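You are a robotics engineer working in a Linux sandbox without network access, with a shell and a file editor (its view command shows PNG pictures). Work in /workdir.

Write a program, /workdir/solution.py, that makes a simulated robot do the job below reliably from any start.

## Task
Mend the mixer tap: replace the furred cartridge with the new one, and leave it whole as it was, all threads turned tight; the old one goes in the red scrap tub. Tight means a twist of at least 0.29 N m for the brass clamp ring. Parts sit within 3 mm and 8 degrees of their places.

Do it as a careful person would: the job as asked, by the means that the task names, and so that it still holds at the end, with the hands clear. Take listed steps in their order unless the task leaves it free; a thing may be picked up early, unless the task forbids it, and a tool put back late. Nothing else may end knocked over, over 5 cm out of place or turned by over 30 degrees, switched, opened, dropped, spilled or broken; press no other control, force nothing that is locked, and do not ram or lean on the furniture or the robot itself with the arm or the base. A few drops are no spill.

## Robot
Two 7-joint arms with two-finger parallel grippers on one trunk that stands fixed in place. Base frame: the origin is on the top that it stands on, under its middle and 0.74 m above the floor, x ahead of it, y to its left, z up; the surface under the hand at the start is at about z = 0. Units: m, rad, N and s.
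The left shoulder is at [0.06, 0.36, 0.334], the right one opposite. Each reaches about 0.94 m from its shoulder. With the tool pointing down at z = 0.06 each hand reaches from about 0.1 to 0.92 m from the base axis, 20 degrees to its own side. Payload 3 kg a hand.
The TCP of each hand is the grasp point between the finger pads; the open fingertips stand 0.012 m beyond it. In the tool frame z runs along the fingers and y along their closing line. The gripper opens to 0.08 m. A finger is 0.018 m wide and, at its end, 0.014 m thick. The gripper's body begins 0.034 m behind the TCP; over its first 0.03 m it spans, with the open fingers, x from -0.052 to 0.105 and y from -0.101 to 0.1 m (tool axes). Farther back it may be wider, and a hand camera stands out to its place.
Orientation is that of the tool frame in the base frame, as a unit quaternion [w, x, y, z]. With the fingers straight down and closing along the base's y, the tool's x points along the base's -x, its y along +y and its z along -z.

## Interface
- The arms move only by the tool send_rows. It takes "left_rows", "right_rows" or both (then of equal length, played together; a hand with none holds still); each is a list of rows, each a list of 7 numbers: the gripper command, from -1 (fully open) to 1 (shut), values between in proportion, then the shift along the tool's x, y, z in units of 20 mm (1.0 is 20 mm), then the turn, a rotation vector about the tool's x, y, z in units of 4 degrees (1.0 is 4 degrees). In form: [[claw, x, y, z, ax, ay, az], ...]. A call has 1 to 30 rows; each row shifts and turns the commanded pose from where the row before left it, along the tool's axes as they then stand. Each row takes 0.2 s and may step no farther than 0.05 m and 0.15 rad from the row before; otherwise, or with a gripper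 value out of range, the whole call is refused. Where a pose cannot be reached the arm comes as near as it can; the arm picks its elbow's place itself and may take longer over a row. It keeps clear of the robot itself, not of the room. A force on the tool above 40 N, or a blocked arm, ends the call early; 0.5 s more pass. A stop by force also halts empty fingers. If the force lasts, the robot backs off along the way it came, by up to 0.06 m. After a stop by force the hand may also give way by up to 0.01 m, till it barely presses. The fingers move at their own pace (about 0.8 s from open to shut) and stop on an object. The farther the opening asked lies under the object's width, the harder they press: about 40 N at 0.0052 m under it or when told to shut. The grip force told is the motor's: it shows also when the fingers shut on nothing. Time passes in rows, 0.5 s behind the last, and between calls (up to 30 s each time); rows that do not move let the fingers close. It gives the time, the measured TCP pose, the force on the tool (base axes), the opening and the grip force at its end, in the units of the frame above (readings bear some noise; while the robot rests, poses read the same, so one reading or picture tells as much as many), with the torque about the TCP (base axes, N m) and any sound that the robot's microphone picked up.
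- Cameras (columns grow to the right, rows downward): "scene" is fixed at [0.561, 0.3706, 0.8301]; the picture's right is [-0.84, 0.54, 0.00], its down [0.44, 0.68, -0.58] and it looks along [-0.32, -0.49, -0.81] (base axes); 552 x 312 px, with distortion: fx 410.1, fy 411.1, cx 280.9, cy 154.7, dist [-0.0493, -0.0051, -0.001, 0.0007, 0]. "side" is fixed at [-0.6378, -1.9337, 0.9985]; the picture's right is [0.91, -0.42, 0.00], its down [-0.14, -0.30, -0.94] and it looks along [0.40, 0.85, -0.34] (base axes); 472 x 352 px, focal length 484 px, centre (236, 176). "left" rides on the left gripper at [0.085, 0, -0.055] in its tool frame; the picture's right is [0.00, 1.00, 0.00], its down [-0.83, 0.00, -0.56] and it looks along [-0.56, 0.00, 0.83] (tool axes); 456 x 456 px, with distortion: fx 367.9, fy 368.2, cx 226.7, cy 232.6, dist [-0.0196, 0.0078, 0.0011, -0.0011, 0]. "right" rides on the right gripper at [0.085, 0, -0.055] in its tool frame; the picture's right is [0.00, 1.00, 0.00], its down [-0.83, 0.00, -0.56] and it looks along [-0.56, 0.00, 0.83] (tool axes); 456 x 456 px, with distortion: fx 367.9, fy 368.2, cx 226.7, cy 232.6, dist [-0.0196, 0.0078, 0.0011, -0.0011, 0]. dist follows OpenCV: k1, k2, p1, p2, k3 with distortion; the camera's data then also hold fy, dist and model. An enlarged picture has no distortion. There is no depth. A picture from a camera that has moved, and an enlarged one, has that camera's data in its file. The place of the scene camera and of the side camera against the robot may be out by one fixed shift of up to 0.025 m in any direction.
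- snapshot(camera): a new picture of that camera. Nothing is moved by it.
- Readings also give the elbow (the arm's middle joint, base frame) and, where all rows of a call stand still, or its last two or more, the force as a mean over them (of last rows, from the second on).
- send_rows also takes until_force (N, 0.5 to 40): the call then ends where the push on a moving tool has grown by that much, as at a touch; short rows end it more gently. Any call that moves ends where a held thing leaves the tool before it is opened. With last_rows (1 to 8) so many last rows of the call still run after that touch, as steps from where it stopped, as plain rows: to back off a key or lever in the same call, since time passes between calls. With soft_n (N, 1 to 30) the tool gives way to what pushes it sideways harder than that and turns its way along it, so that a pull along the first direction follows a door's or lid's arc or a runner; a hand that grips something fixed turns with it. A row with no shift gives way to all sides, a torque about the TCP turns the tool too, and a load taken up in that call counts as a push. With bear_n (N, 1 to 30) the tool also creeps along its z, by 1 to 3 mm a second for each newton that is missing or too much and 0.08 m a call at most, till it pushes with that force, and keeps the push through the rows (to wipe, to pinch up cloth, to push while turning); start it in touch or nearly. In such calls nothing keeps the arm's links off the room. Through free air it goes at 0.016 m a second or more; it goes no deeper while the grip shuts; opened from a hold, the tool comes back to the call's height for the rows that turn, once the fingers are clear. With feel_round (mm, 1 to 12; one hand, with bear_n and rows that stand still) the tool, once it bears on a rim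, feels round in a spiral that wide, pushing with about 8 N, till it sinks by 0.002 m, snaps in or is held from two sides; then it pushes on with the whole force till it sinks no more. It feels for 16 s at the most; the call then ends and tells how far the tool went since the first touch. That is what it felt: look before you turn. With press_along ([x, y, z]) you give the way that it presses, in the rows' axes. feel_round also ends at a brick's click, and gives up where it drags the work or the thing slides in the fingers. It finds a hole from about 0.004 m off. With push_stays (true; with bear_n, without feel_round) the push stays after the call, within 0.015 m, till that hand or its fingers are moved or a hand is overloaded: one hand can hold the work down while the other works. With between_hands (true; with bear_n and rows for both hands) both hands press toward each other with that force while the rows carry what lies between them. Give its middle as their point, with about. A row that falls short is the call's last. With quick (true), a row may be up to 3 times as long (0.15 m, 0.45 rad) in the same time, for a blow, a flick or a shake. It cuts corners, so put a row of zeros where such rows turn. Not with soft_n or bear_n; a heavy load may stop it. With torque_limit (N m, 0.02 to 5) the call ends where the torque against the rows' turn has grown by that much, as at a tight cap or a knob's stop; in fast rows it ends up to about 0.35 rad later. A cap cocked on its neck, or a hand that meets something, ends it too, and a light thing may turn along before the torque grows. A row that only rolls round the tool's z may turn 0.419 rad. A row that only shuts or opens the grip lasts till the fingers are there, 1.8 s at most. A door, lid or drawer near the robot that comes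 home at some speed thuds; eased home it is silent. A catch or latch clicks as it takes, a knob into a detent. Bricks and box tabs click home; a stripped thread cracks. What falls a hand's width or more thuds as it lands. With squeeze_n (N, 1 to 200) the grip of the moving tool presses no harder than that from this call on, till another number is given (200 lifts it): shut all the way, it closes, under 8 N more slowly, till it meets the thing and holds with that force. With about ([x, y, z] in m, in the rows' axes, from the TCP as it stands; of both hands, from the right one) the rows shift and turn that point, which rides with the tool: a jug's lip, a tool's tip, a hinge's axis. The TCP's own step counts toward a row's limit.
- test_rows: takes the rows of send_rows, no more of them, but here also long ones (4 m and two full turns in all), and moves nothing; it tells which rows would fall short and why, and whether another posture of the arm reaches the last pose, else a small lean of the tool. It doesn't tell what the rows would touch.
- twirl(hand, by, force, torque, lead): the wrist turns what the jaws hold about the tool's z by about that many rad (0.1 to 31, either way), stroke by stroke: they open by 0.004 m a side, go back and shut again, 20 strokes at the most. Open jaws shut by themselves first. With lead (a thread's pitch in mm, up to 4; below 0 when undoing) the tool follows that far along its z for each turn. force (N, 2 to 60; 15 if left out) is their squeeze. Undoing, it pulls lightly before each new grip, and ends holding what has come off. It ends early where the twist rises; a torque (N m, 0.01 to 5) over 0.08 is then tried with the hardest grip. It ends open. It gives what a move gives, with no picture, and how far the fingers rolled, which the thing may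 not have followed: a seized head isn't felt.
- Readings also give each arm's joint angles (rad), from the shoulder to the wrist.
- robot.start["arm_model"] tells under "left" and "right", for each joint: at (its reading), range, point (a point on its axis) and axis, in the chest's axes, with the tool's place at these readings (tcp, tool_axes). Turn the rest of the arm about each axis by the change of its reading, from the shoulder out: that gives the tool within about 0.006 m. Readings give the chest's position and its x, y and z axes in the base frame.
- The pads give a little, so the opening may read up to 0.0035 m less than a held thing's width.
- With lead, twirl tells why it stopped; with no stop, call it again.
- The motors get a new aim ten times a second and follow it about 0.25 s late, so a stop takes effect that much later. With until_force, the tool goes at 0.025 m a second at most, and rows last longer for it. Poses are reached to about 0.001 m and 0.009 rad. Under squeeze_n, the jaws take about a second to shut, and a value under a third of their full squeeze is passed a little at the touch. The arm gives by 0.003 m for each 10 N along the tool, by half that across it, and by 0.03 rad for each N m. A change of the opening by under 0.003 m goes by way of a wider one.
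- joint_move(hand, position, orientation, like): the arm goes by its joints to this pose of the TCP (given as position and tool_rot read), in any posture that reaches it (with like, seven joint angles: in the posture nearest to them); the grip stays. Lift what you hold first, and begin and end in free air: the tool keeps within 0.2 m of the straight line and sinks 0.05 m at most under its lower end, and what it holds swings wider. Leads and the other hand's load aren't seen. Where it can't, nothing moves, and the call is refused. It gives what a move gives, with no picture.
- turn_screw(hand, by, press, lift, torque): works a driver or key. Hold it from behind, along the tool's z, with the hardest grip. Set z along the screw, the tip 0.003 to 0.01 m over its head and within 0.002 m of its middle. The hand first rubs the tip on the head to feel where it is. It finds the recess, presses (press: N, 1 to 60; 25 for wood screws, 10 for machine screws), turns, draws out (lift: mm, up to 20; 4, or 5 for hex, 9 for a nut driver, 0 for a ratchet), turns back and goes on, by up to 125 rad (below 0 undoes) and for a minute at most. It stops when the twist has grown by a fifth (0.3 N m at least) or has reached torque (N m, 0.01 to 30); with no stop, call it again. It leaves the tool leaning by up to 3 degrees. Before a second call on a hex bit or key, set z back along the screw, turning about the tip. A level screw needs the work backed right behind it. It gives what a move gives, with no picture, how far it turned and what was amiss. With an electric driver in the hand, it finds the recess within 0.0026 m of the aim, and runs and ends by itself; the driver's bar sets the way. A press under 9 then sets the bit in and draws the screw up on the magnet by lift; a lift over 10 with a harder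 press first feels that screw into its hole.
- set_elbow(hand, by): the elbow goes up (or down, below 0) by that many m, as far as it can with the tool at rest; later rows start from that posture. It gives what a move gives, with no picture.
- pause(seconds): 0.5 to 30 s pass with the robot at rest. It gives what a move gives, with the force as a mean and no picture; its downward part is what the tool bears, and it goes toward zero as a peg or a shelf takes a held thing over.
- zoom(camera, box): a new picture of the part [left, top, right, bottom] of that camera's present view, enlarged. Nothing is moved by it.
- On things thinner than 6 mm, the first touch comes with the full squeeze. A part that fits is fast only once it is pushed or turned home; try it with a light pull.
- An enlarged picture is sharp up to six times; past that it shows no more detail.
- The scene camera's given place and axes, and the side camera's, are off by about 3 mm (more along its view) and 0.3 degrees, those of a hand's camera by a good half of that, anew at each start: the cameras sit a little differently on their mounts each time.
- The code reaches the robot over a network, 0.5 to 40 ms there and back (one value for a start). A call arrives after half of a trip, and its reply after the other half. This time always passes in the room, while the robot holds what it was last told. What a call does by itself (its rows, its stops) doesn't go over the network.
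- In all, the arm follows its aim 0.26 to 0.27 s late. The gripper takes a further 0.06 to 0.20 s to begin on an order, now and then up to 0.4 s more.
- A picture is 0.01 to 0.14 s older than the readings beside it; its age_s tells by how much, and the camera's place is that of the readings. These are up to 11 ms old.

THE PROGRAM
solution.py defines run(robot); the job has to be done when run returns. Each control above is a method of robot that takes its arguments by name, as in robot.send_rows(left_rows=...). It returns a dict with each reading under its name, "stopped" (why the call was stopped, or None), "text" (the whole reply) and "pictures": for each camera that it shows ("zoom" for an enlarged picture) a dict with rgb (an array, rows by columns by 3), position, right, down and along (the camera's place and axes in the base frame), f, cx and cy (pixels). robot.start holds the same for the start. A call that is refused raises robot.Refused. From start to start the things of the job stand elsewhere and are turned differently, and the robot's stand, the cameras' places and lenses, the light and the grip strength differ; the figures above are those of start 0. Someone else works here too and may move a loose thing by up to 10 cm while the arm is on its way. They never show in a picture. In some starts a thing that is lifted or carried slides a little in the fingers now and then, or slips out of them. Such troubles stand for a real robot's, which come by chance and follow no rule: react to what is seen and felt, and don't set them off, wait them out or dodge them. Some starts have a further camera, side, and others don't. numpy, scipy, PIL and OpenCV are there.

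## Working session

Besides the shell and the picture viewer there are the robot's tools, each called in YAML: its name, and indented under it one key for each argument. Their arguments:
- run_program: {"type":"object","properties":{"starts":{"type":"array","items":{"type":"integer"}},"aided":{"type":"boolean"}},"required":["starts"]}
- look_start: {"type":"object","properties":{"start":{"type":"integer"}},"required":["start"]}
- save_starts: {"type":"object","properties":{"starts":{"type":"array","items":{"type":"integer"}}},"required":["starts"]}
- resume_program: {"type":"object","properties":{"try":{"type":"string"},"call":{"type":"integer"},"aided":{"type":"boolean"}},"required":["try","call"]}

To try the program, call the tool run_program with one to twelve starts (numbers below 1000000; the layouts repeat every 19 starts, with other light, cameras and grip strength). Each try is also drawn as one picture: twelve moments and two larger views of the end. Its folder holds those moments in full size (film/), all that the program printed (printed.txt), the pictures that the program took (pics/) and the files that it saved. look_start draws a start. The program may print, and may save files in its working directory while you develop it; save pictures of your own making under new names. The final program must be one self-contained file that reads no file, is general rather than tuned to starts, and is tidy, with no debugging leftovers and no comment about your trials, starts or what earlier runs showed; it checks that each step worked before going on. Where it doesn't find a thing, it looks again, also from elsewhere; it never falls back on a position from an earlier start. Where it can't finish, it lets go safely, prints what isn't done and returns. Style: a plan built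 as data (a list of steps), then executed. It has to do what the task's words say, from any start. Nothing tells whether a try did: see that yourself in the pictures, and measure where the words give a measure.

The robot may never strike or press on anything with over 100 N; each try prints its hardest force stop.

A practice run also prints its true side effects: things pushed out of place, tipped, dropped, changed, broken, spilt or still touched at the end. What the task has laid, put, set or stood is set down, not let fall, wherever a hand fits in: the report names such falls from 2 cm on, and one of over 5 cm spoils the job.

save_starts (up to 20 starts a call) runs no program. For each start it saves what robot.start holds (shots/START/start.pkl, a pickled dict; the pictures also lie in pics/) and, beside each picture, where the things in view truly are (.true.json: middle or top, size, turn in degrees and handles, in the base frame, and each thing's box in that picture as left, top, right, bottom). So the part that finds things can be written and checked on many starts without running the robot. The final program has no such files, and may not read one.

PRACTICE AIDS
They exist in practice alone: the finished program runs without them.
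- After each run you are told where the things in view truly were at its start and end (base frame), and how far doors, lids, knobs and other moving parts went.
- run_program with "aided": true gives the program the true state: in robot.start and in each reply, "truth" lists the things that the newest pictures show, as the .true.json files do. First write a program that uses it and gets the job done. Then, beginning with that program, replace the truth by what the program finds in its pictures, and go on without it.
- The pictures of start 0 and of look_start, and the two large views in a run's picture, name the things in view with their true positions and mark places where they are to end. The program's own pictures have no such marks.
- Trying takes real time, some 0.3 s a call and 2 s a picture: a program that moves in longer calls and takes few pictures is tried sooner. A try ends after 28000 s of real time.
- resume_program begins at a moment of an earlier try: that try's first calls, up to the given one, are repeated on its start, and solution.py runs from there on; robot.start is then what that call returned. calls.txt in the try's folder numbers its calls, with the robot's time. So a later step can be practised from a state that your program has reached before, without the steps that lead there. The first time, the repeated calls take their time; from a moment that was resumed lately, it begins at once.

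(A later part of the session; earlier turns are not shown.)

```bash
cd /workdir; cat src/50_room.py src/60_hand.py
```

```text
# ---------------------------------------------------------------- the room

@dataclass
class Block:
    """An upright obstacle: all that is within a radius of a line on the table, up to a height."""
    start: np.ndarray
    end: np.ndarray
    radius: float
    top: float

    def distance(self, points):
        return distance_to_line(points[..., :2], self.start, self.end) - self.radius

    def hides(self, points, eye):
        """Which points on the table an eye cannot see for this block."""
        rise = min(self.top / eye[2], 1.0)
        far = points[..., :2] + (eye[:2] - points[..., :2]) * rise
        return np.any([distance_to_line(on, points[..., :2], far) < self.radius + 0.012
                       for on in np.linspace(self.start, self.end, 4)], axis=0)


def distance_to_line(points, start, end):
    along = end - start
    share = np.clip(np.sum((points - start) * along, axis=-1) / (np.sum(along * along, axis=-1) + 1e-12), 0, 1)
    return np.linalg.norm(points - start - share[..., None] * along, axis=-1)


def hand_points(gap):
    """Points of the tool frame that span the underside of the gripper, its camera, its fingers and the wrist."""
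    span = np.linspace(-0.101, 0.101, 16)
    palm = [[x, y, z] for x, z in ((-0.033, -0.052), (-0.024, -0.035), (-0.008, -0.035), (0.008, -0.035), (0.024, -0.035),
                                   (0.033, -0.052), (0.033, -0.095)) for y in span]
    mount = [[x, y, -0.034] for x in np.linspace(-0.052, 0.105, 13) for y in np.linspace(-0.02, 0.02, 4)]
    camera = [[0.105, y, -0.08] for y in (-0.02, 0.0, 0.02)]
    fingers = [[x, side * (gap / 2 + y), z] for x in (-0.009, 0.0, 0.009) for side in (-1, 1)
               for y, z in ((0.0, 0.012), (0.014, 0.012), (0.02, -0.003), (0.026, -0.015))]
    flange = [[-0.055, y, z] for y in np.linspace(-0.06, 0.06, 5) for z in np.linspace(-0.09, -0.27, 7)]
    wrist = [[0.0, y, z] for y in (-0.13, -0.09, 0.09, 0.13) for z in np.linspace(-0.17, -0.27, 4)]
    return np.array(palm + mount + camera + fingers + flange + wrist)


def least_height(pitch):
    """How near the TCP of a pitched hand may come to the table."""
    cos, sin = heading(pitch)
    return 0.0015 + max(0.012 * cos + 0.009 * abs(sin), 0.052 * sin - 0.04 * cos)


class Room:
    """What stands on the table, as far as it has been seen."""
    CELL = 0.005

    def __init__(self, parts, shoulders):
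        self.parts = parts
        self.tap = self.tub = None
        self.cells = patch((0.25, 0.0, 0.0), 0.7, self.CELL)
        self.bare = np.zeros(self.cells.shape[:2], bool)
        self.strange = np.zeros(self.cells.shape[:2])
        self.table_tint = None
        self.robot = [Block(at[:2] - (0.05, 0), at[:2], 0.12, 0.6) for at in shoulders]
        self.robot.append(Block(np.array([-0.12, 0.0]), np.array([0.01, 0.0]), 0.065, 0.3))

    def learn_table(self, views):
        ahead = patch((0.22, 0.0, 0.0), 0.14, 0.01)
        self.table_tint = np.median(np.concatenate([tint(v.colours(ahead))[v.shows(ahead)] for v in views]), axis=0)

    def chart(self, views):
        """Notes where the table is bare. All else that is not known counts as a slope that rises from its edge."""
        covered = np.zeros_like(self.bare)
        for view in views:
            pixels = view.project(self.cells) / view.size
            seen = view.shows(self.cells) & ((pixels[..., 1] < 0.69) | (abs(pixels[..., 0] - 0.5) < 0.27))
            table = is_table(view.colours(self.cells, cv2.GaussianBlur(view.rgb, (0, 0), 1.2)), self.table_tint)
            hidden = np.any([block.hides(self.cells, view.eye) for block in self.blocks() + self.robot], axis=0)
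            self.bare |= ndimage.binary_opening(seen & table & ~hidden, iterations=2)
            covered |= seen & ~table & ~hidden
        strange = ndimage.binary_opening(ndimage.binary_closing(covered, iterations=3) & ~self.bare)
        depth = ndimage.distance_transform_edt(strange) * self.CELL
        self.strange = np.where(strange, np.minimum(0.06 + 1.5 * depth, 0.27), 0.0)

    def avoid(self, place):
        self.bare &= np.linalg.norm(self.cells[..., :2] - place[:2], axis=-1) > 0.05

    def index(self, points):
        index = np.round((points[..., :2] - self.cells[0, 0, :2]) / self.CELL).astype(int)
        return tuple(np.moveaxis(np.clip(index, 0, len(self.cells) - 1), -1, 0))

    def blocks(self, ignoring=()):
        """The known obstacles, but for those to be ignored: parts, the "tap", its "plate" or the floor of the "tub"."""
        found = [part.block() for part in self.parts
                 if part.spot is not None and part.place not in ("hand", "lost") and part not in ignoring
                 and not (part.place == "tap" and "tap" in ignoring)]
        if self.tap is not None and "tap" not in ignoring:
            axis, spout, side = self.tap[:2], heading(self.tap[3]), heading(self.tap[3] + 90)
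            found += [Block(axis, axis, 0.029, 0.12), Block(axis, axis + 0.094 * spout, 0.015, 0.1)]
            found += [Block(axis + along * spout - 0.06 * side, axis + along * spout + 0.06 * side, 0.024, 0.018)
                      for along in (-0.038, 0.0, 0.038) if "plate" not in ignoring]
        if self.tub is not None:
            corners = placed([(-0.06, -0.045, 0), (0.06, -0.045, 0), (0.06, 0.045, 0), (-0.06, 0.045, 0)], self.tub)[:, :2]
            found += [Block(*wall, 0.007, TUB[2]) for wall in zip(corners, np.roll(corners, 1, axis=0))]
            if "tub" not in ignoring:
                found.append(Block(*placed([(-0.02, 0, 0), (0.02, 0, 0)], self.tub)[:, :2], 0.045, TUB_FLOOR))
        return found

    def ground(self, place):
        """What a thing at a place lies on, and the height of that."""
        for name, spot, size, height in (("plate", self.tap, PLATE, PLATE[2]), ("tub", self.tub, TUB, TUB_FLOOR)):
            if np.all(abs((place[:3] - spot[:3]) @ turn_z(spot[3]))[:2] < size[:2] / 2):
                return name, height
        return "table", 0.0

    def clearance(self, points, ignoring=()):
        """How far the points keep from what is known, and how deep they reach into what is not."""
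        gaps = [np.maximum(block.distance(points), points[..., 2] - block.top).min() for block in self.blocks(ignoring)]
        return min(gaps, default=1.0), max(0.0, (self.strange[self.index(points)] - points[..., 2]).max())

    def admits(self, part, place):
        """Whether a part may have come to lie at a place."""
        known, strange = self.clearance(place[None, :3] * (1, 1, 0), [part, "plate", "tub"])
        return known > 0 and strange < 0.12

    def is_free(self, part, spot):
        """Whether a part can lie there, on bare table and with room for the fingers."""
        points = part.outline(spot) * (1, 1, 0)
        ring = spot[:2] + np.array([(part.radius + 0.02) * heading(angle) for angle in range(0, 360, 30)])
        return (self.bare[self.index(points)].all() and self.bare[self.index(ring)].all()
                and self.clearance(points, [part])[0] > 0.04)



# ---------------------------------------------------------------- moving and looking

OVER_TAP = 0.2
HUBS = ((0.24, -0.1), (0.27, 0.02), (0.33, -0.15))
VIEWPOINTS = (((0.33, 0.12, 0.58), -45, 28), ((0.21, -0.08, 0.58), -80, 26), ((0.28, -0.16, 0.52), -70, 24),
              ((0.5, 0.05, 0.56), -35, 26), ((0.42, 0.36, 0.58), 0, 26))
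ELBOW_SWING = 35.0


class Hand:
    """The working hand: it finds its way through the room, looks about and holds a part.

    The held part's spot is given in the tool frame, as its foot; its twist is its yaw less the hand's.
    It stands level when the hand has the pitch at which it was taken.
    """

    def __init__(self, robot, arm, room):
        self.robot, self.arm, self.room = robot, arm, room
        self.mount = np.zeros(6)
        self.held = None
        self.foot = np.zeros(3)
        self.twist = self.pitch = 0.0
        self.opening = 0.08
        self.failed_grips = []

    def points(self, poses):
        """Points that span the hand and its load, at each of these poses."""
        own = hand_points(self.opening)
        if self.held:
            level = axes(pose_at((0, 0), 0, 0, self.pitch))
            own = np.r_[own, self.foot + self.held.outline(np.r_[0, 0, 0, self.twist]) @ level]
        return np.array([pose[:3] + own @ axes(pose).T for pose in poses])

    def pose_for(self, spot, yaw):
        """The pose at which the held part stands on a spot."""
        pose = pose_at(spot, spot[2], yaw, self.pitch)
        pose[:3] -= axes(pose) @ self.foot
        return pose

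    def held_spot(self, pose):
        return np.r_[pose[:3] + axes(pose) @ self.foot, pose[3] + self.twist]

    def yaws(self, xy):
        """The yaws to try at a place, the easiest first."""
        natural = self.arm.natural_yaw(xy)
        return [natural + self.arm.outward * turn for turn in sorted(range(-150, 121, 10), key=lambda t: abs(t + 2))]

    def level_way(self, *poses):
        """These poses at the lowest common height at which the way through them is clear; None if there is none."""
        for z in sorted({max(least, *(pose[2] for pose in poses)) for least in (0.15, OVER_TAP, 0.26, 0.34)}):
            way = [changed(pose, z=z) for pose in poses]
            known, strange = self.room.clearance(self.points(subdivide(way, 0.015, 8)))
            if known > 0.011 and (strange == 0 or z >= 0.26):
                return way
        return None

    def routes(self, goal):
        """Ways to a pose that clear the known obstacles: up, across (straight or by a hub) and down."""
        here = self.arm.aim
        if straight := self.level_way(here, goal):
            yield straight + [goal]
        for hub in HUBS:
            arrival, departure = (pose_at(hub, 0.0, pose[3]) for pose in (here, goal))
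            if (first := self.level_way(here, arrival)) and (second := self.level_way(arrival, departure, goal)):
                yield first + second + [goal]

    def clear_choices(self, choices, ignoring):
        """The choices (lists of poses) that are clear. Last come those that are tight, near the unknown or failed before."""
        doubtful = []
        for choice in choices:
            known, strange = self.room.clearance(self.points(subdivide(choice, 0.02, 8)), ignoring)
            failed = sum(any(norm(pose[:3] - bad[:3]) < 0.006 and norm(pose[3:] - bad[3:]) < 6 for pose in choice)
                         for bad in self.failed_grips)
            if known > 0.01 and strange == 0 and not failed:
                yield choice
            elif known > 0.002 and failed < 3:
                doubtful.append((strange + 5 * max(0.01 - known, 0) + 0.1 * failed, choice))
        yield from (choice for _, choice in sorted(doubtful, key=lambda entry: entry[0]))

    def find_way(self, choices, ignoring=()):
        """The first choice that is clear and in reach, and the route to it; None if there is none."""
        for choice in self.clear_choices(choices, ignoring):
            play = [changed(choice[-1], yaw=choice[-1][3] + turn) for turn in (4, -4)]
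            near = norm(choice[0][:2] - self.arm.aim[:2]) < 0.004 and abs(choice[0][3] - self.arm.aim[3]) < 6
            for route in [[choice[0]]] if near else self.routes(choice[0]):
                if not self.arm.rehearse(route + choice[1:] + play)[1]:
                    return choice, route
        return None

    def go(self, choices, ignoring=(), purpose="there"):
        """Goes to the first pose of the first choice that can be carried out, and gives that choice."""
        choices = list(islice(self.clear_choices(choices, ignoring), 80))
        self.mend_posture()
        for attempt in range(3 if choices else 0):
            way = self.find_way(choices, ignoring)
            if way and self.follow(way[1]):
                return way[0]
            if (attempt and not way) or not (self.go_to_hub() or way):
                break
        raise NoWay(f"no way {purpose}")

    def go_to_hub(self):
        for hub in HUBS:
            way = self.find_way([[pose_at(hub, 0.32, self.arm.natural_yaw(hub))]])
            if way and self.follow(way[1]):
                self.mend_posture(tolerance=0.0)
                return True
        return False

    def mend_posture(self, tolerance=0.5):
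        """Brings the elbow back to its place if it has wandered off."""
        if self.arm.aim[2] >= OVER_TAP + 0.06:
            joints = self.arm.posture(self.arm.aim, ELBOW_SWING)
            if joints is not None and abs(joints - self.arm.read("joint angles")).max() > tolerance:
                self.arm.jump(self.arm.aim, joints)

    def follow(self, path, **options):
        """Goes along a path through free air. Tells whether all of it was in reach."""
        arrived = self.arm.move(*path, **options)
        self.check_hold()
        if self.arm.stopped:
            raise Trouble(self.arm.stopped)
        return arrived

    def move(self, *path, **options):
        if not self.follow(path, **options):
            raise Trouble("a pose was out of reach")

    def feel(self, goal, force=3.0, step=0.001):
        """Goes straight to a pose, or till a touch. Tells whether it touched."""
        arrived = self.arm.move(goal, step=step, until_force=force)
        self.check_hold()
        return not arrived

    def feel_down(self, z, **options):
        return self.feel(changed(self.arm.aim, z=z), **options)

    def bear(self, force):
        """Presses down for a moment, giving way to the sides."""
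        self.arm.hold_still(7, bear_n=force, soft_n=1.5)
        self.arm.aim = self.arm.pose
        self.check_hold()

    def press_level(self):
        """Presses a part that hangs askew onto what is under it, till it sinks no more."""
        for _ in range(10):
            before = self.arm.pose[2]
            self.bear(7.0)
            if self.arm.pose[2] > before - 0.001:
                break

    def press_till_snap(self):
        for force in (14.0, 16.0, 20.0):
            if not self.arm.snapped:
                self.bear(force)

    def rise(self, z):
        if self.arm.aim[2] < z - 0.001:
            self.move(changed(self.arm.aim, z=min(z, self.arm.aim[2] + 0.012)), step=0.004)
            self.move(changed(self.arm.aim, z=z), step=0.015)

    def open(self, gap):
        self.held, self.opening = None, min(gap, 0.08)
        self.arm.fingers(self.opening)

    def shut_on(self, width):
        """Shuts the fingers, and tells whether they stand as wide as they should."""
        self.arm.fingers(0.0)
        return -0.0036 < self.arm.gap - width < 0.003

    def take_hold(self, part, width):
        pose = self.arm.pose
        self.held, self.opening, part.place, part.misses = part, width, "hand", 0
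        self.foot = axes(pose).T @ (part.spot[:3] - pose[:3]) * (1, 0, 1)
        self.twist, self.pitch = wrap(part.spot[3] - pose[3]), round(self.arm.aim[4] / 5) * 5.0

    @property
    def holds_square(self):
        """Whether the held part is upright and gripped from straight above, at its proper place."""
        return not self.held.fallen and self.pitch == 0 and self.opening == self.held.width

    def check_hold(self):
        """Raises trouble if the fingers have closed on a thinner place of the held part, or on nothing."""
        part = self.held
        if part and self.arm.gap < self.opening - 0.005:
            self.arm.hold_still(4)
            if self.arm.gap > 0.003:
                self.opening, self.foot = self.arm.gap, self.foot + (0.0, 0.0, 0.03)
                raise Trouble(f"the {part.name} has slid in the fingers")
            self.held, part.place, part.spot = None, "lost", self.held_spot(self.arm.pose) * (1, 1, 0, 1)
            raise Trouble(f"the {part.name} has left the fingers")

    def look_at_load(self):
        """Notes how the held part has slid and turned in the fingers. Tells whether it is still seen to hang straight."""
        if not self.holds_square:
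            return False
        view = self.snapshot()
        self.check_hold()
        if self.held.handle:
            believed = self.held_spot(self.arm.pose)
            spot = lever_by_dots(self.zoom(view, believed[:3] + HUB_TOP * UP, 0.02), believed[:3])
            if spot is not None and abs(turn := wrap(spot[3] - believed[3])) > 2.5:
                self.twist += turn
        shift, seen = measure_in_hand(view, self.held, self.arm.pose, self.foot, self.twist)
        if seen > 0.7 and norm(shift) > 0.002:
            self.foot = self.foot + shift
        return seen > 0.6

    def snapshot(self):
        self.arm.hold_still()
        return View(self.robot.snapshot(camera=self.arm.side)["pictures"][self.arm.side], self.mount)

    def zoom(self, view, point, radius):
        reply = self.robot.zoom(camera=self.arm.side, box=view.box_round(point, radius))
        return View(reply["pictures"]["zoom"], self.mount)

    def look_down_on(self, xy, height, turn=0.0):
        """A picture of a place on the table, from about that height."""
        def poses():
            for back, yaw in product((0.05, 0.15), self.yaws(xy)[:9:2]):
                pose = pose_at(np.asarray(xy)[:2] - back * heading(yaw + turn), height, yaw + turn, 24 - 100 * back)
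                yield [np.r_[pose[:3] - axes(pose) @ CAMERA_AT, pose[3:]]]

        self.go(poses(), purpose="to a viewpoint")
        return self.snapshot()

    def look_from(self, eye, yaw, pitch):
        pose = pose_at(eye, eye[2], yaw, pitch)
        pose[:3] -= axes(pose) @ CAMERA_AT
        joints = self.arm.posture(pose, ELBOW_SWING)
        if self.arm.aim[2] < 0.3:
            self.go_to_hub()
        if joints is None or self.arm.aim[2] < 0.3 or not self.arm.jump(pose, joints):
            self.go([[pose]], purpose="to a viewpoint")
        return self.snapshot()

    def views(self, near=None):
        """Pictures of the table, one by one: of a given place first, then from all viewpoints that are in reach."""
        looks = [] if near is None else [partial(self.look_down_on, near, 0.36), partial(self.look_down_on, near, 0.42, -60)]
        for look in looks + [partial(self.look_from, *viewpoint) for viewpoint in VIEWPOINTS]:
            try:
                yield look()
            except NoWay:
                continue
```

```bash
cd /workdir; sed -n 1,330p src/70_job.py
```

```text
# ---------------------------------------------------------------- the job

PITCH = 0.0015
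THREAD_RISE = 0.005
GOOD_FIT, FAIR_FIT, POOR_FIT = 0.55, 0.46, 0.34
TIPPING_HEIGHT = 0.045
TIPPING_TURNS = (-60, -100, 30, -20, -140, 70)
TIGHT = (0.38, 0.36, 0.34, 0.32, 0.3)
SEARCH = [((0, 0), 0), ((0, 0), 4), ((0, 0), -4)] + [(0.0016 * heading(a), 0) for a in (0, 180, 60, 240, 120, 300)]


def drawn_back(pose, distance):
    return np.r_[pose[:3] - distance * axes(pose)[:, 2], pose[3:]]


def way_out(pose):
    """The poses by which a leaning hand leaves a part: back along the fingers, then up and upright."""
    back = drawn_back(pose, 0.05)
    return [back, changed(back, z=back[2] + 0.07, pitch=0.0)]


class Job:
    """The steps of the repair. Each goes by what is known of its part, so that it can be begun again."""

    def __init__(self, robot):
        self.parts = make_parts()
        self.arm, self.other = Arm(robot, "left"), Arm(robot, "right")
        self.room = Room(list(self.parts.values()), [self.arm.shoulder, self.other.shoulder])
        self.hand = Hand(robot, self.arm, self.room)
        self.least_views = 2
        self.window = None
        self.lever_yaw = None

    # ------------------------------------------------------------ looking

    def make_room(self):
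        if not self.other.park():
            raise Trouble("the other arm did not get out of the way")

    def survey(self):
        """Finds the tap, the tub and the new cartridge, from as many viewpoints as it takes."""
        room, cartridge, views, best = self.room, self.parts["new cartridge"], [], 0.0
        for view in self.hand.views():
            views.append(view)
            room.learn_table(views)
            for score, plate in find_plates(view):
                if score > best and (tap := self.read_direction(view, plate)) is not None:
                    best, room.tap = score, tap
            if (tub := find_tub(view)) is not None:
                room.tub = tub
            if places := likely_places(view, cartridge, room.table_tint):
                cartridge.spot = np.r_[places[0], 0.0]
            missing = any(found is None for found in (room.tap, room.tub, cartridge.spot))
            if len(views) >= self.least_views and not missing:
                break
        self.least_views += 1
        if not views or missing:
            raise Trouble("the tap, the tub or the new cartridge is nowhere to be seen")
        self.note_tap(room.tap)
        room.chart(views)
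        self.measure_tap()

    def read_direction(self, view, plate):
        """The tap's spot from its plate and the dots on its lever; None if there are no dots over that plate."""
        hub = np.r_[plate[:2], DOTS[0, 2]]
        dots = find_dots(self.hand.zoom(view, hub, 0.06), hub, 0.018) if view.shows(hub, 12) else None
        return None if dots is None else np.r_[plate[:2], 0.0, wrap(plate[3], bearing(dots[1] - dots[0]) - 90, 180)]

    def note_tap(self, tap):
        self.room.tap = tap
        for part in self.parts.values():
            if part.place == "tap":
                part.spot = self.seat_of(part)

    def seat_of(self, part):
        return self.room.tap + (0, 0, part.seat, 0)

    def measure_tap(self):
        """Looks at the tap from several sides, which also tells how the camera sits on the hand."""
        tap, views = self.room.tap, []
        for turn in (50, 0, -50, -100):
            yaw = self.arm.natural_yaw(tap) + turn * self.arm.outward
            way = self.hand.find_way([pose_at(tap[:2] - back * heading(yaw + play), z, yaw + play, pitch)]
                                     for play in (0, -0.3 * turn)
                                     for back, z, pitch in ((0.0, 0.27, 10), (0.06, 0.3, 8)))
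            if way and self.hand.follow(way[1]):
                views.append(self.hand.zoom(self.hand.snapshot(), tap[:3] + 0.03 * UP, 0.1))
        tap, self.hand.mount = adjust_tap(views, tap)
        self.note_tap(tap)

    def sees(self, view, part):
        """Whether a view shows a part lying loose. If so, its spot and the way it lies are noted."""
        room, anyhow = self.room, part.place == "lost" or part.fallen
        if (tub := find_tub(view)) is not None and norm(tub[:2] - room.tub[:2]) > 0.015:
            room.tub = tub
        places = [place for place in likely_places(view, part, room.table_tint, anyhow) if room.admits(part, place)]
        best = (max(FAIR_FIT - 0.06 * part.misses, POOR_FIT), None, None)
        for place in sorted(places[:6], key=lambda place: norm(place[:2] - part.spot[:2])):
            place[2] = room.ground(place)[1]
            close = self.hand.zoom(view, place + part.height / 2 * UP, 0.045 + part.handle / (2 if anyhow else 5))
            fit = recognise(close, part, place)
            if fit[0] > best[0] and room.admits(part, fit[2]):
                best = fit
            if best[0] > GOOD_FIT:
                break
        if best[1]:
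            part.place, part.lie, part.spot = "table", *best[1:]
        return bool(best[1])

    def sees_on_tap(self, part):
        """Whether a part is seen on the tap, from right above it. If so, its height and a lever's yaw are noted."""
        seat = self.seat_of(part)
        close = self.hand.zoom(self.hand.snapshot(), seat[:3] + (part.height / 2 + 0.01) * UP, 0.05)
        if part.handle and (spot := measure(close, part, part.upright, seat)) is not None:
            seat[3] = wrap(spot[3], seat[3])
        rise, seen = measure_on_tap(close, part, seat)
        if seen < 0.72 or rise < -0.0025:
            return False
        part.place, part.lie, part.spot = "tap", part.upright, seat + (0, 0, max(rise, 0.0), 0)
        return True

    def find(self, part):
        """Looks for a part all over the table, and then on the tap."""
        if any(self.sees(view, part) for view in self.hand.views(part.spot)):
            return
        self.hand.go(([pose_at(self.room.tap, OVER_TAP, yaw)] for yaw in self.tap_yaws(part)), ["tap"], "to the tap")
        if not self.sees_on_tap(part):
            part.place, part.misses = "lost", part.misses + 1
            raise Trouble(f"the {part.name} is nowhere to be seen")

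    def look_for_tub(self):
        tubs = (find_tub(view) for view in self.hand.views(self.room.tub))
        self.room.tub = next((tub for tub in tubs if tub is not None), self.room.tub)

    # ------------------------------------------------------------ taking hold

    def grip_yaws(self, hold, spot):
        """The yaws at which the fingers can take a part on a spot, the easiest first."""
        if hold.play == 90:
            return self.hand.yaws(spot)
        turns = np.linspace(-hold.play, hold.play, 2 * int(np.ceil(hold.play / 10)) + 1)
        yaws = [(self.arm.yaw_near(spot[3] + hold.turn + half + turn, spot), turn) for half in (0, 180) for turn in turns]
        return [yaw for yaw, _ in sorted(yaws, key=lambda pair: abs(pair[0] - self.arm.natural_yaw(spot)) + 2 * abs(pair[1]))]

    def tap_yaws(self, part):
        """The yaws at which the hand can work on a part at the tap, the surest first."""
        yaws = self.grip_yaws(part.hold, self.room.tap)
        if self.window is None:
            return yaws
        within = sorted((yaw for yaw in yaws if self.window[0] <= yaw <= self.window[1]),
                        key=lambda yaw: abs(yaw - np.mean(self.stroke_ends())))
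        return [self.lever_yaw] + within if part.handle else within

    def close_on(self, part, goal, width):
        """Brings the open fingers round a part, along their own direction, and shuts them."""
        self.hand.failed_grips.append(goal)
        self.arm.settle(drawn_back(goal, part.block().top + 0.018 - goal[2]), within=0.0012)
        if self.hand.feel(goal, force=4, step=0.005):
            raise Trouble(f"the fingers did not get round the {part.name}")
        self.arm.settle(goal)
        if not self.hand.shut_on(width):
            part.place = "lost"
            raise Trouble(f"the fingers did not find the {part.name}")
        self.hand.failed_grips.pop()

    def grip_on_tap(self, part):
        self.hand.open(part.width + 0.02)
        self.hand.go(([pose_at(part.spot, z, yaw) for z in (OVER_TAP, part.spot[2] + part.grip)]
                      for yaw in self.tap_yaws(part)), ["tap"], "to the tap")
        self.close_on(part, part.hold.pose(part.spot, self.arm.aim[3]), part.width)
        if part.handle:
            self.lever_yaw = self.arm.aim[3]

    def lift_off(self, part):
        self.hand.take_hold(part, part.width)
        if not self.arm.move(changed(self.arm.aim, z=self.arm.aim[2] + 0.02), step=0.002, until_force=25):
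            self.hand.check_hold()
            self.hand.feel_down(part.spot[2] + part.grip)
            part.place, self.hand.held = "tap", None
            raise Trouble(f"the {part.name} does not come off")
        self.hand.rise(OVER_TAP)

    def ways_to_grip(self, part, twists):
        """The holds of a loose part, each with poses over and round it: a wanted twist first, a leaning hand last."""
        lie, spot = part.lie, part.spot
        for pitches, hold in product(((0,), (25, -25, 45)), lie.holds):
            wanted = [self.arm.yaw_near(spot[3] - twist, spot) for twist in twists if hold is part.hold and pitches == (0,)]
            grips = [hold.pose(spot, yaw, pitch) for yaw, pitch in product(wanted + self.grip_yaws(hold, spot), pitches)
                     if not (pitch and lie.hinders(hold, spot, yaw, pitch))]
            yield hold, [[drawn_back(grip, part.block().top + 0.07 - grip[2]), grip] for grip in grips]

    def reach_for(self, part, plans):
        """Goes over a loose part, open for the first hold to which there is a way. Gives that hold and its pose."""
        for hold, ways in plans:
            self.hand.open(hold.width + hold.spare)
            with suppress(NoWay):
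                return hold, self.hand.go(ways, [part, self.room.ground(part.spot)[0]])[1]
        raise NoWay(f"no way to the {part.name}")

    def approach(self, part, plans):
        """Reaches for a loose part till it is seen where the way leads. Gives the hold and its pose."""
        for _ in range(5):
            lie, spot = part.lie, part.spot
            hold, grip = self.reach_for(part, plans())
            if not self.sees(self.hand.snapshot(), part):
                self.find(part)
                continue
            turn = wrap(part.spot[3] - spot[3]) * (part.keyed or lie.directed)
            if part.lie is lie and norm(part.spot[:3] - spot[:3]) < hold.spare / 3 and abs(turn) < 5:
                return hold, hold.pose(part.spot, grip[3] + turn * (hold is not part.hold), grip[4])
        raise Trouble(f"the {part.name} does not stay in one place")

    def pick_up(self, part, twists=()):
        hold, grip = self.approach(part, partial(self.ways_to_grip, part, twists))
        self.close_on(part, grip, hold.width)
        if part.lie.sideways:
            yaw = part.spot[3] + grip[3] - hold.square_yaw(part.spot, grip[3])
            part.spot = np.r_[grip[:2] - hold.ahead * heading(yaw), part.spot[2], yaw]
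        self.hand.take_hold(part, hold.width)
        self.hand.move(drawn_back(grip, 0.012), step=0.004)
        self.hand.move(drawn_back(grip, 0.05), step=0.015)

    def fetch(self, part, twists=()):
        """Gets a part into the hand, from the tap or from the table."""
        if part.place == "tap":
            self.grip_on_tap(part)
            self.lift_off(part)
        if part.place == "table":
            self.pick_up(part, twists)

    # ------------------------------------------------------------ standing up what has fallen

    def stand_up(self, part):
        """Finds a lost part, and turns a fallen one onto its foot. Where there is no room for that, it is moved first."""
        for number in range(6):
            if part.place == "lost":
                self.find(part)
            if not part.fallen:
                return
            if part.place == "table":
                try:
                    self.tip_over(part, 0.025 * number)
                except NoWay:
                    self.pick_up(part)
            if part.place == "hand":
                self.set_down(part)
        raise Trouble(f"the {part.name} does not stand up")

    def ways_to_tip(self, part, spot, yaws, daring=1.0):
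        """Poses over and round a fallen part, and those of the turns that stand it up.

        Daring is how deep the hand may reach into the room that is kept round unknown things.
        """
        for yaw in yaws:
            grip = part.lie.holds[0].pose(spot, yaw, part.lie.tips[0][0])
            way = [drawn_back(grip, 0.09), grip]
            for start, end in part.lie.tips:
                way += [changed(grip, z=spot[2] + z, pitch=pitch)
                        for z, pitch in ((TIPPING_HEIGHT, start), (TIPPING_HEIGHT, end), (least_height(end), end))]
            known, strange = self.room.clearance(self.hand.points(way), [part, self.room.ground(spot)[0]])
            if known > 0.006 and strange <= daring and norm((drawn_back(way[-1], 0.21)[:3] - self.arm.shoulder)[:2]) > 0.36:
                yield way + way_out(way[-1])

    def tip_over(self, part, daring):
        def plans():
            lie, spot = part.lie, part.spot
            turns = (0,) if lie.sideways else (0, 180)
            yaws = [self.arm.yaw_near(spot[3] + turn, spot) for turn in turns] if lie.directed else self.hand.yaws(spot)
            yield lie.holds[0], self.ways_to_tip(part, spot, yaws * part.fallen, daring)

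        hold, grip = self.approach(part, plans)
        ground = part.spot[2]
        self.close_on(part, grip, hold.width)
        part.place = "lost"
        for number, (start, end) in enumerate(part.lie.tips):
            if number:
                self.hand.move(changed(self.arm.aim, pitch=start))
                self.hand.shut_on(hold.width)
            high = changed(self.arm.aim, z=ground + TIPPING_HEIGHT)
            self.hand.move(high, changed(high, pitch=end), step=0.006, turn=5)
            self.hand.feel_down(ground + least_height(end), force=2.5, step=0.0015)
            self.hand.open(hold.width + 0.009)
        self.hand.move(*way_out(self.arm.aim), step=0.005, turn=5)

    # ------------------------------------------------------------ setting down

    def lower_onto(self, z):
        """Lowers the held part till it stands. Tells whether that is at the given height, and not on something else."""
        def height():
            return self.hand.held_spot(self.arm.pose)[2] - z

        self.hand.look_at_load()
        if not (self.hand.feel_down(self.arm.pose[2] - height() + 0.006, step=0.005) or self.hand.feel_down(z + 0.006)):
            raise Trouble(f"nothing bears the {self.hand.held.name}")
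        if height() < 0.007 or self.hand.look_at_load():
            return height() < 0.007
        self.hand.press_level()
        return True

    def let_go(self, place, z):
        part = self.hand.held
        part.place, part.spot = place, self.hand.held_spot(self.arm.pose)
        part.spot[2] = z
        self.hand.open(self.hand.opening + 0.018)
        self.hand.rise(OVER_TAP if place == "tap" else part.block().top + 0.05)

    def free_places(self):
        """The bare places of the table, the handiest first."""
        places = patch((0.3, 0.0, 0.0), 0.36, 0.02).reshape(-1, 3)
        places = places[self.room.bare[self.room.index(places)]]
        reach, other_reach = (np.linalg.norm(places[:, :2] - arm.shoulder[:2], axis=1) for arm in (self.arm, self.other))
        awkward = sum(np.maximum(excess, 0) for excess in (0.4 - reach, reach - 0.62, 0.2 - places[:, 0], 0.3 - other_reach))
        crowded = sum(np.maximum(0.15 - other.block().distance(places), 0) for other in self.room.parts
                      if other.place == "table" and other.height > 0.05)
        return places[np.argsort(np.linalg.norm(places[:, :2] - self.room.tap[:2], axis=1) + 3 * awkward + 3 * crowded)]

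    def fits_at(self, part, pose):
        return self.room.is_free(part, self.hand.held_spot(pose)) and self.room.clearance(self.hand.points([pose]))[0] > 0.012

    def ways_to_set_down(self, part, turn):
        """Poses over and on free places for the held part.

        The hand stands turned by the given angle there, and has room to take the part anew turned the other way.
        """
        for place in self.free_places():
            for yaw in self.arm.natural_yaw(place) + turn + np.array([-10, -30, 10, -50, 30]) * self.arm.outward:
                if self.fits_at(part, pose := self.hand.pose_for(place, yaw)):
                    yield [changed(pose, z=pose[2] + 0.06), changed(pose, yaw=yaw - 2 * turn, pitch=0.0), pose]
                    break
```

```bash
cd /workdir; sed -n 330,600p src/70_job.py; cat src/90_plan.py; cat mk.sh dev/inj.py dev/off.py
```

```text
                    break

    def ways_to_lay_down(self, part):
        """Poses over and on free places for a fallen part, and those that stand it up there."""
        for place, turn in product(self.free_places()[:400:3], TIPPING_TURNS):
            yaw = self.arm.natural_yaw(place) + turn * self.arm.outward
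            pose = self.hand.pose_for(place, self.arm.yaw_near(yaw - self.hand.twist * part.lie.directed, place))
            if self.fits_at(part, pose):
                for way in self.ways_to_tip(part, np.r_[place, yaw], [yaw]):
                    yield [changed(pose, z=pose[2] + 0.06), pose, *way]

    def set_down(self, part, turn=0.0):
        ways = chain(islice(self.ways_to_lay_down(part), 40 * part.fallen), islice(self.ways_to_set_down(part, turn), 60))
        self.hand.go(ways, purpose="to a free place")
        if not self.lower_onto(0.0):
            self.room.avoid(self.arm.pose)
            raise Trouble(f"something lies where the {part.name} was to go")
        self.let_go("table", 0.0)

    # ------------------------------------------------------------ taking apart

    def take_off(self, part):
        if part.place == "lost":
            self.find(part)
        if part.place != "table" or self.room.ground(part.spot)[0] != "table":
            self.fetch(part)
            self.set_down(part)

    def find_window(self):
        """Finds the yaws between which the hand can turn at the tap, both where it is and above."""
        here = self.arm.aim
        ends = [[self.arm.rehearse([changed(here, z=z), changed(here, z=z, yaw=here[3] + turn)])[0][3]
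                 for z in (here[2], OVER_TAP)] for turn in (-140, 140)]
        self.window = (min(max(ends[0]) + 6, here[3]), max(min(ends[1]) - 6, here[3]))

    def stroke_ends(self):
        middle = np.clip(self.arm.natural_yaw(self.room.tap), self.window[0] + 75, self.window[1] - 75)
        return max(self.window[0], middle - 75), min(self.window[1], middle + 75)

    def regrip(self, part, yaw):
        """Lets go of the ring on the tap and takes it again at another yaw."""
        self.hand.open(part.width + 0.012)
        self.hand.move(changed(self.arm.aim, yaw=yaw), turn=20)
        self.arm.settle(pose_at(part.spot, part.spot[2] + part.grip, yaw))
        if not self.hand.shut_on(part.width):
            raise Trouble(f"the fingers did not find the {part.name}")

    def stroke(self, part, start, end, **options):
        """Turns the ring from one yaw toward another. Tells whether it got there."""
        self.regrip(part, start)
        arrived = self.arm.move(changed(self.arm.aim, yaw=end), turn=11, **options)
        part.spot[2] = np.clip(part.spot[2] + PITCH * (self.arm.aim[3] - start) / 360, part.seat, part.seat + THREAD_RISE)
        return arrived

    def comes_free(self):
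        """Whether the gripped part follows a light pull."""
        start = self.arm.pose[2]
        self.arm.move(changed(self.arm.aim, z=self.arm.aim[2] + 0.005), step=0.001, until_force=8)
        return self.arm.pose[2] > start + 0.003

    def unscrew(self, part):
        if part.place == "lost":
            self.find(part)
        if part.place == "tap":
            self.grip_on_tap(part)
            self.find_window()
            low, high = self.stroke_ends()
            for _ in range(int(2200 / max(high - low, 30))):
                self.stroke(part, low, high)
                if part.spot[2] > part.seat + THREAD_RISE / 2 and self.comes_free():
                    part.spot[2] = self.arm.pose[2] - part.grip
                    self.hand.move(changed(self.arm.aim, yaw=(low + high) / 2), turn=11)
                    self.lift_off(part)
                    break
            else:
                raise Trouble(f"the {part.name} does not come off its thread")
        self.take_off(part)

    def over_tub(self):
        """Whether red, and hardly any bare table, is seen where the tub's floor should be."""
        view, floor = self.hand.snapshot(), placed(patch((0, 0, TUB_FLOOR), 1.0, 0.1) * (0.05, 0.035, 1), self.room.tub)
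        seen = view.colours(floor)[view.shows(floor)]
        return np.mean(redness(seen) > 0.25) > 0.15 and np.mean(is_table(seen, self.room.table_tint)) < 0.08

    def scrap(self, part):
        if part.place == "lost":
            self.find(part)
        self.look_for_tub()
        try:
            self.fetch(part)
        except NoWay:
            if self.room.ground(part.spot)[0] == "tub":
                return
            raise
        floors = placed([(along, 0.0, TUB_FLOOR) for along in (0.0, 0.015, -0.015)], self.room.tub)
        poses = [self.hand.pose_for(floor, yaw) for floor in floors for yaw in self.hand.yaws(floor)]
        try:
            self.hand.go(([changed(pose, z=pose[2] + 0.06), pose] for pose in poses), ["tub"], "to the tub")
        except NoWay:
            self.set_down(part)
            raise
        if not (self.over_tub() and self.lower_onto(TUB_FLOOR)):
            raise Trouble("the tub is no longer in its place")
        self.let_go("table", TUB_FLOOR)
        self.look_for_tub()
        if not (self.room.ground(part.spot)[0] == "tub" and self.sees_colour(part)):
            part.place = "lost"
            raise Trouble(f"the {part.name} is not seen in the tub")

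    def sees_colour(self, part):
        """Whether the part's colour is seen at its spot."""
        seen = self.hand.snapshot().colours(patch(part.spot[:3] + 0.02 * UP, 0.03, 0.002))
        return has_colour(seen, part.colour, self.room.table_tint).mean() > 0.06

    # ------------------------------------------------------------ putting together

    def fit(self, part):
        seat = self.seat_of(part) + (0, 0, THREAD_RISE * part.threaded, 0)
        twists = [] if part.threaded else [seat[3] - yaw for yaw in self.tap_yaws(part)]
        self.stand_up(part)
        self.fetch(part, twists)
        self.arm.snapped = False
        if not (self.bring_over_tap(part, seat) and self.hand.look_at_load() and self.push_home(part, seat)):
            self.hand.rise(OVER_TAP)
            self.set_down(part, min((wrap(twist - self.hand.twist) / 2 for twist in twists[:5]), key=abs, default=0.0))
            raise Trouble(f"the {part.name} has to be taken anew")
        if part.snaps:
            self.hand.press_till_snap()
        self.let_go("tap", seat[2])
        self.check_seat(part, seat)
        if part.snaps and not self.arm.snapped:
            self.press_with_fingertips(part)
            self.check_seat(part, seat)

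    def bring_over_tap(self, part, seat):
        """Tells whether the part could be brought over its seat in the way that it is held."""
        if not self.hand.holds_square:
            return False
        yaws = [] if part.threaded else [self.arm.yaw_near(seat[3] - self.hand.twist, seat)]
        yaws += [] if part.keyed else self.tap_yaws(part)
        try:
            self.hand.go(([changed(pose, z=OVER_TAP), pose] for pose in (self.hand.pose_for(seat, yaw) for yaw in yaws)),
                         ["tap"], "to the tap")
        except NoWay:
            return False
        return True

    def push_home(self, part, seat):
        """Lowers the held part onto its seat. Where it catches, it is lifted and tried a little to the side."""
        z = OVER_TAP - 0.012
        for shift, turn in SEARCH:
            yaw = wrap(seat[3] - self.hand.twist + turn, self.arm.aim[3]) if part.keyed else self.arm.aim[3]
            goal = self.hand.pose_for(seat + (*shift, 0, 0), yaw)
            self.arm.settle(changed(goal, z=z), within=0.0006)
            while True:
                self.hand.feel_down(goal[2] - 0.004, step=0.0015)
                caught = self.arm.pose[2]
                self.hand.bear(14.0 if part.snaps and caught < goal[2] + 0.012 else 5.0)
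                if self.arm.pose[2] < goal[2] + 0.0025:
                    return True
                if self.arm.pose[2] > caught - 0.001:
                    break
            z = self.arm.pose[2] + 0.003
            self.hand.move(changed(self.arm.aim, z=z))
            if not self.hand.look_at_load():
                break
        return False

    def press_with_fingertips(self, part):
        top = part.spot[2] + part.height
        self.hand.open(part.bore)
        self.arm.settle(pose_at(part.spot, top + 0.022, self.arm.aim[3]))
        self.hand.feel_down(top - 0.004)
        self.hand.press_till_snap()
        self.hand.rise(OVER_TAP)
        self.hand.open(0.07)
        if not self.arm.snapped:
            raise Trouble(f"the {part.name} does not snap on")

    def check_seat(self, part, seat):
        if not self.sees_on_tap(part):
            part.place = "lost"
            raise Trouble(f"the {part.name} is not seen on the tap")
        if part.spot[2] > seat[2] + 0.003 or abs(part.spot[3] - seat[3]) > 4.5:
            raise Trouble(f"the {part.name} does not sit right")
        part.spot = seat

    def tighten(self, part):
        self.grip_on_tap(part)
        low, high = self.stroke_ends()
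        goals = list(TIGHT)
        for _ in range(int(2600 / max(high - low, 30))):
            if self.stroke(part, high, low, torque_limit=0.2):
                continue
            twist = self.twist_on(part, goals[0])
            if twist >= goals[0]:
                print(f"  tightened to {twist:.2f} N m")
                self.hand.open(part.width + 0.014)
                self.hand.move(changed(self.arm.aim, yaw=(low + high) / 2), turn=20)
                self.hand.rise(OVER_TAP)
                self.check_seat(part, self.seat_of(part))
                return
            goals = goals[twist > 0.2:] or goals
        raise Trouble(f"the {part.name} does not get tight")

    def twist_on(self, part, goal):
        """Turns the ring on in small steps till it bears a twist. Gives the highest steady twist that was felt."""
        low, high = self.stroke_ends()
        self.regrip(part, high)
        felt, best = [], 0.0
        for yaw in np.arange(high, max(low, high - 66), -1.5)[1:]:
            self.hand.move(changed(self.arm.aim, yaw=yaw))
            felt.append(self.arm.read("wrist_torque")[2])
            if np.mean(felt[-2:]) > goal:
                best = max(best, self.steady_twist())
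            if best >= goal or (len(felt) > 20 and np.mean(felt) < 0.05):
                break
        return max(best, min(goal - 0.01, np.percentile(felt, 75)))

    def steady_twist(self):
        readings = []
        while len(readings) < 4 or (len(readings) < 10 and np.mean(readings) > 0.25):
            self.arm.hold_still(1)
            readings.append(self.arm.read("wrist_torque")[2])
        return np.mean(readings)

    # ------------------------------------------------------------ getting clear

    def back_off(self):
        """Gets the hand up into free air after trouble, with what it holds; turned, if it cannot go straight up."""
        if not self.hand.held:
            self.hand.open(max(self.hand.opening, self.arm.gap + 0.012))
        top = changed(self.arm.aim, z=max(self.arm.aim[2], OVER_TAP))
        goals = [changed(top, yaw=top[3] + turn) for turn in (0, 20, -20, 45, -45)]
        self.arm.move(next((goal for goal in goals if not self.arm.rehearse([goal])[1]), top), step=0.005, until_force=20)

    def clear_hands(self):
        if self.hand.held:
            self.set_down(self.hand.held)
        self.back_off()
        self.hand.open(0.08)
        self.arm.move(changed(self.arm.aim, z=max(self.arm.aim[2], 0.28)))


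# ---------------------------------------------------------------- the plan

PLAN = [
    ("move the other arm out of the way", Job.make_room, None),
    ("find the tap, the tub and the new cartridge", Job.survey, None),
    ("take off the lever", Job.take_off, "lever"),
    ("take off the chrome dome", Job.take_off, "dome"),
    ("take off the red stop ring", Job.take_off, "stop ring"),
    ("unscrew the brass clamp ring", Job.unscrew, "clamp ring"),
    ("put the furred cartridge in the scrap tub", Job.scrap, "old cartridge"),
    ("look at the new cartridge", Job.find, "new cartridge"),
    ("fit the new cartridge", Job.fit, "new cartridge"),
    ("set the brass clamp ring on its thread", Job.fit, "clamp ring"),
    ("tighten the brass clamp ring", Job.tighten, "clamp ring"),
    ("fit the red stop ring", Job.fit, "stop ring"),
    ("fit the chrome dome", Job.fit, "dome"),
    ("fit the lever", Job.fit, "lever"),
    ("take the hand away", Job.clear_hands, None),
]
ATTEMPTS = 6


def carry_out(job, action, part=None):
    """Does one step, trying again after trouble. Tells whether it worked."""
    for attempt in range(ATTEMPTS):
        try:
            if attempt:
                job.back_off()
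            action(job, job.parts[part]) if part else action(job)
            return True
        except (Trouble, job.hand.robot.Refused) as trouble:
            print(f"  {trouble}")
    return False


def run(robot):
    job = Job(robot)
    for number, (name, action, part) in enumerate(PLAN):
        print(name)
        if not carry_out(job, action, part):
            carry_out(job, Job.clear_hands)
            print("Not done: " + "; ".join(step[0] for step in PLAN[number:]))
            return
    print("The tap is mended.")
#!/bin/bash
cd /workdir; cat src/*.py > solution.py; for f in "$@"; do cat dev/$f.py >> solution.py; done; python3 -m py_compile solution.py && wc -l solution.py


# ======== development: slips made on purpose
import random
_send=Arm.send; _rng=[None]; _left=[2]
def _slipping(s,rows,**o):
    j=_job[0]
    if _rng[0] is None: _rng[0]=random.Random(int(1e5*s.robot.start['left_position'][0])+int(1e5*s.robot.start['right_position'][1]))
    p=j.hand.held
    if s.side=='left' and p and _left[0] and not o and len(rows)>=6 and s.claw==1 and s.aim[2]>0.03 and _rng[0].random()<(0.35 if p.handle or p.height>0.05 else 0.12):
        _left[0]-=1; k=_rng[0].randrange(2,len(rows)-2)
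        rows=[r if i<k else [1-(j.hand.opening+0.014)/0.04]+r[1:] for i,r in enumerate(rows)]
        _send(s,rows); _send(s,[[1,0,0,0,0,0,0]],squeeze_n=200); print('  SLIP MADE '+p.name)
    else: _send(s,rows,**o)
Arm.send=_slipping
exec(open('dev/vis.py').read())
import pickle
class Fake:
    class Refused(Exception): pass
    def __init__(s): s.start=pickle.load(open('shots/0/start.pkl','rb'))
    def test_rows(s,**k): return {'text':''}
def job_at(run,idx=-1):
    P=pics(run); r=P[idx]; j=Job(Fake()); j.room.tap=r['tap']; j.room.table_tint=r['tint']; j.hand.mount=r['mount']
    T={}
    for q in P[:len(P)+idx+1 if idx<0 else idx+1]:
        for k,t in q['tr'].items():
            if 'centre' in t: T[k]=t
    t=T['red scrap tub']; j.room.tub=np.r_[t['centre'][:2],0,t['yaw']]
    for p in j.parts.values():
        p.place,p.spot=r['spots'][p.name]
    return j,P,T
```

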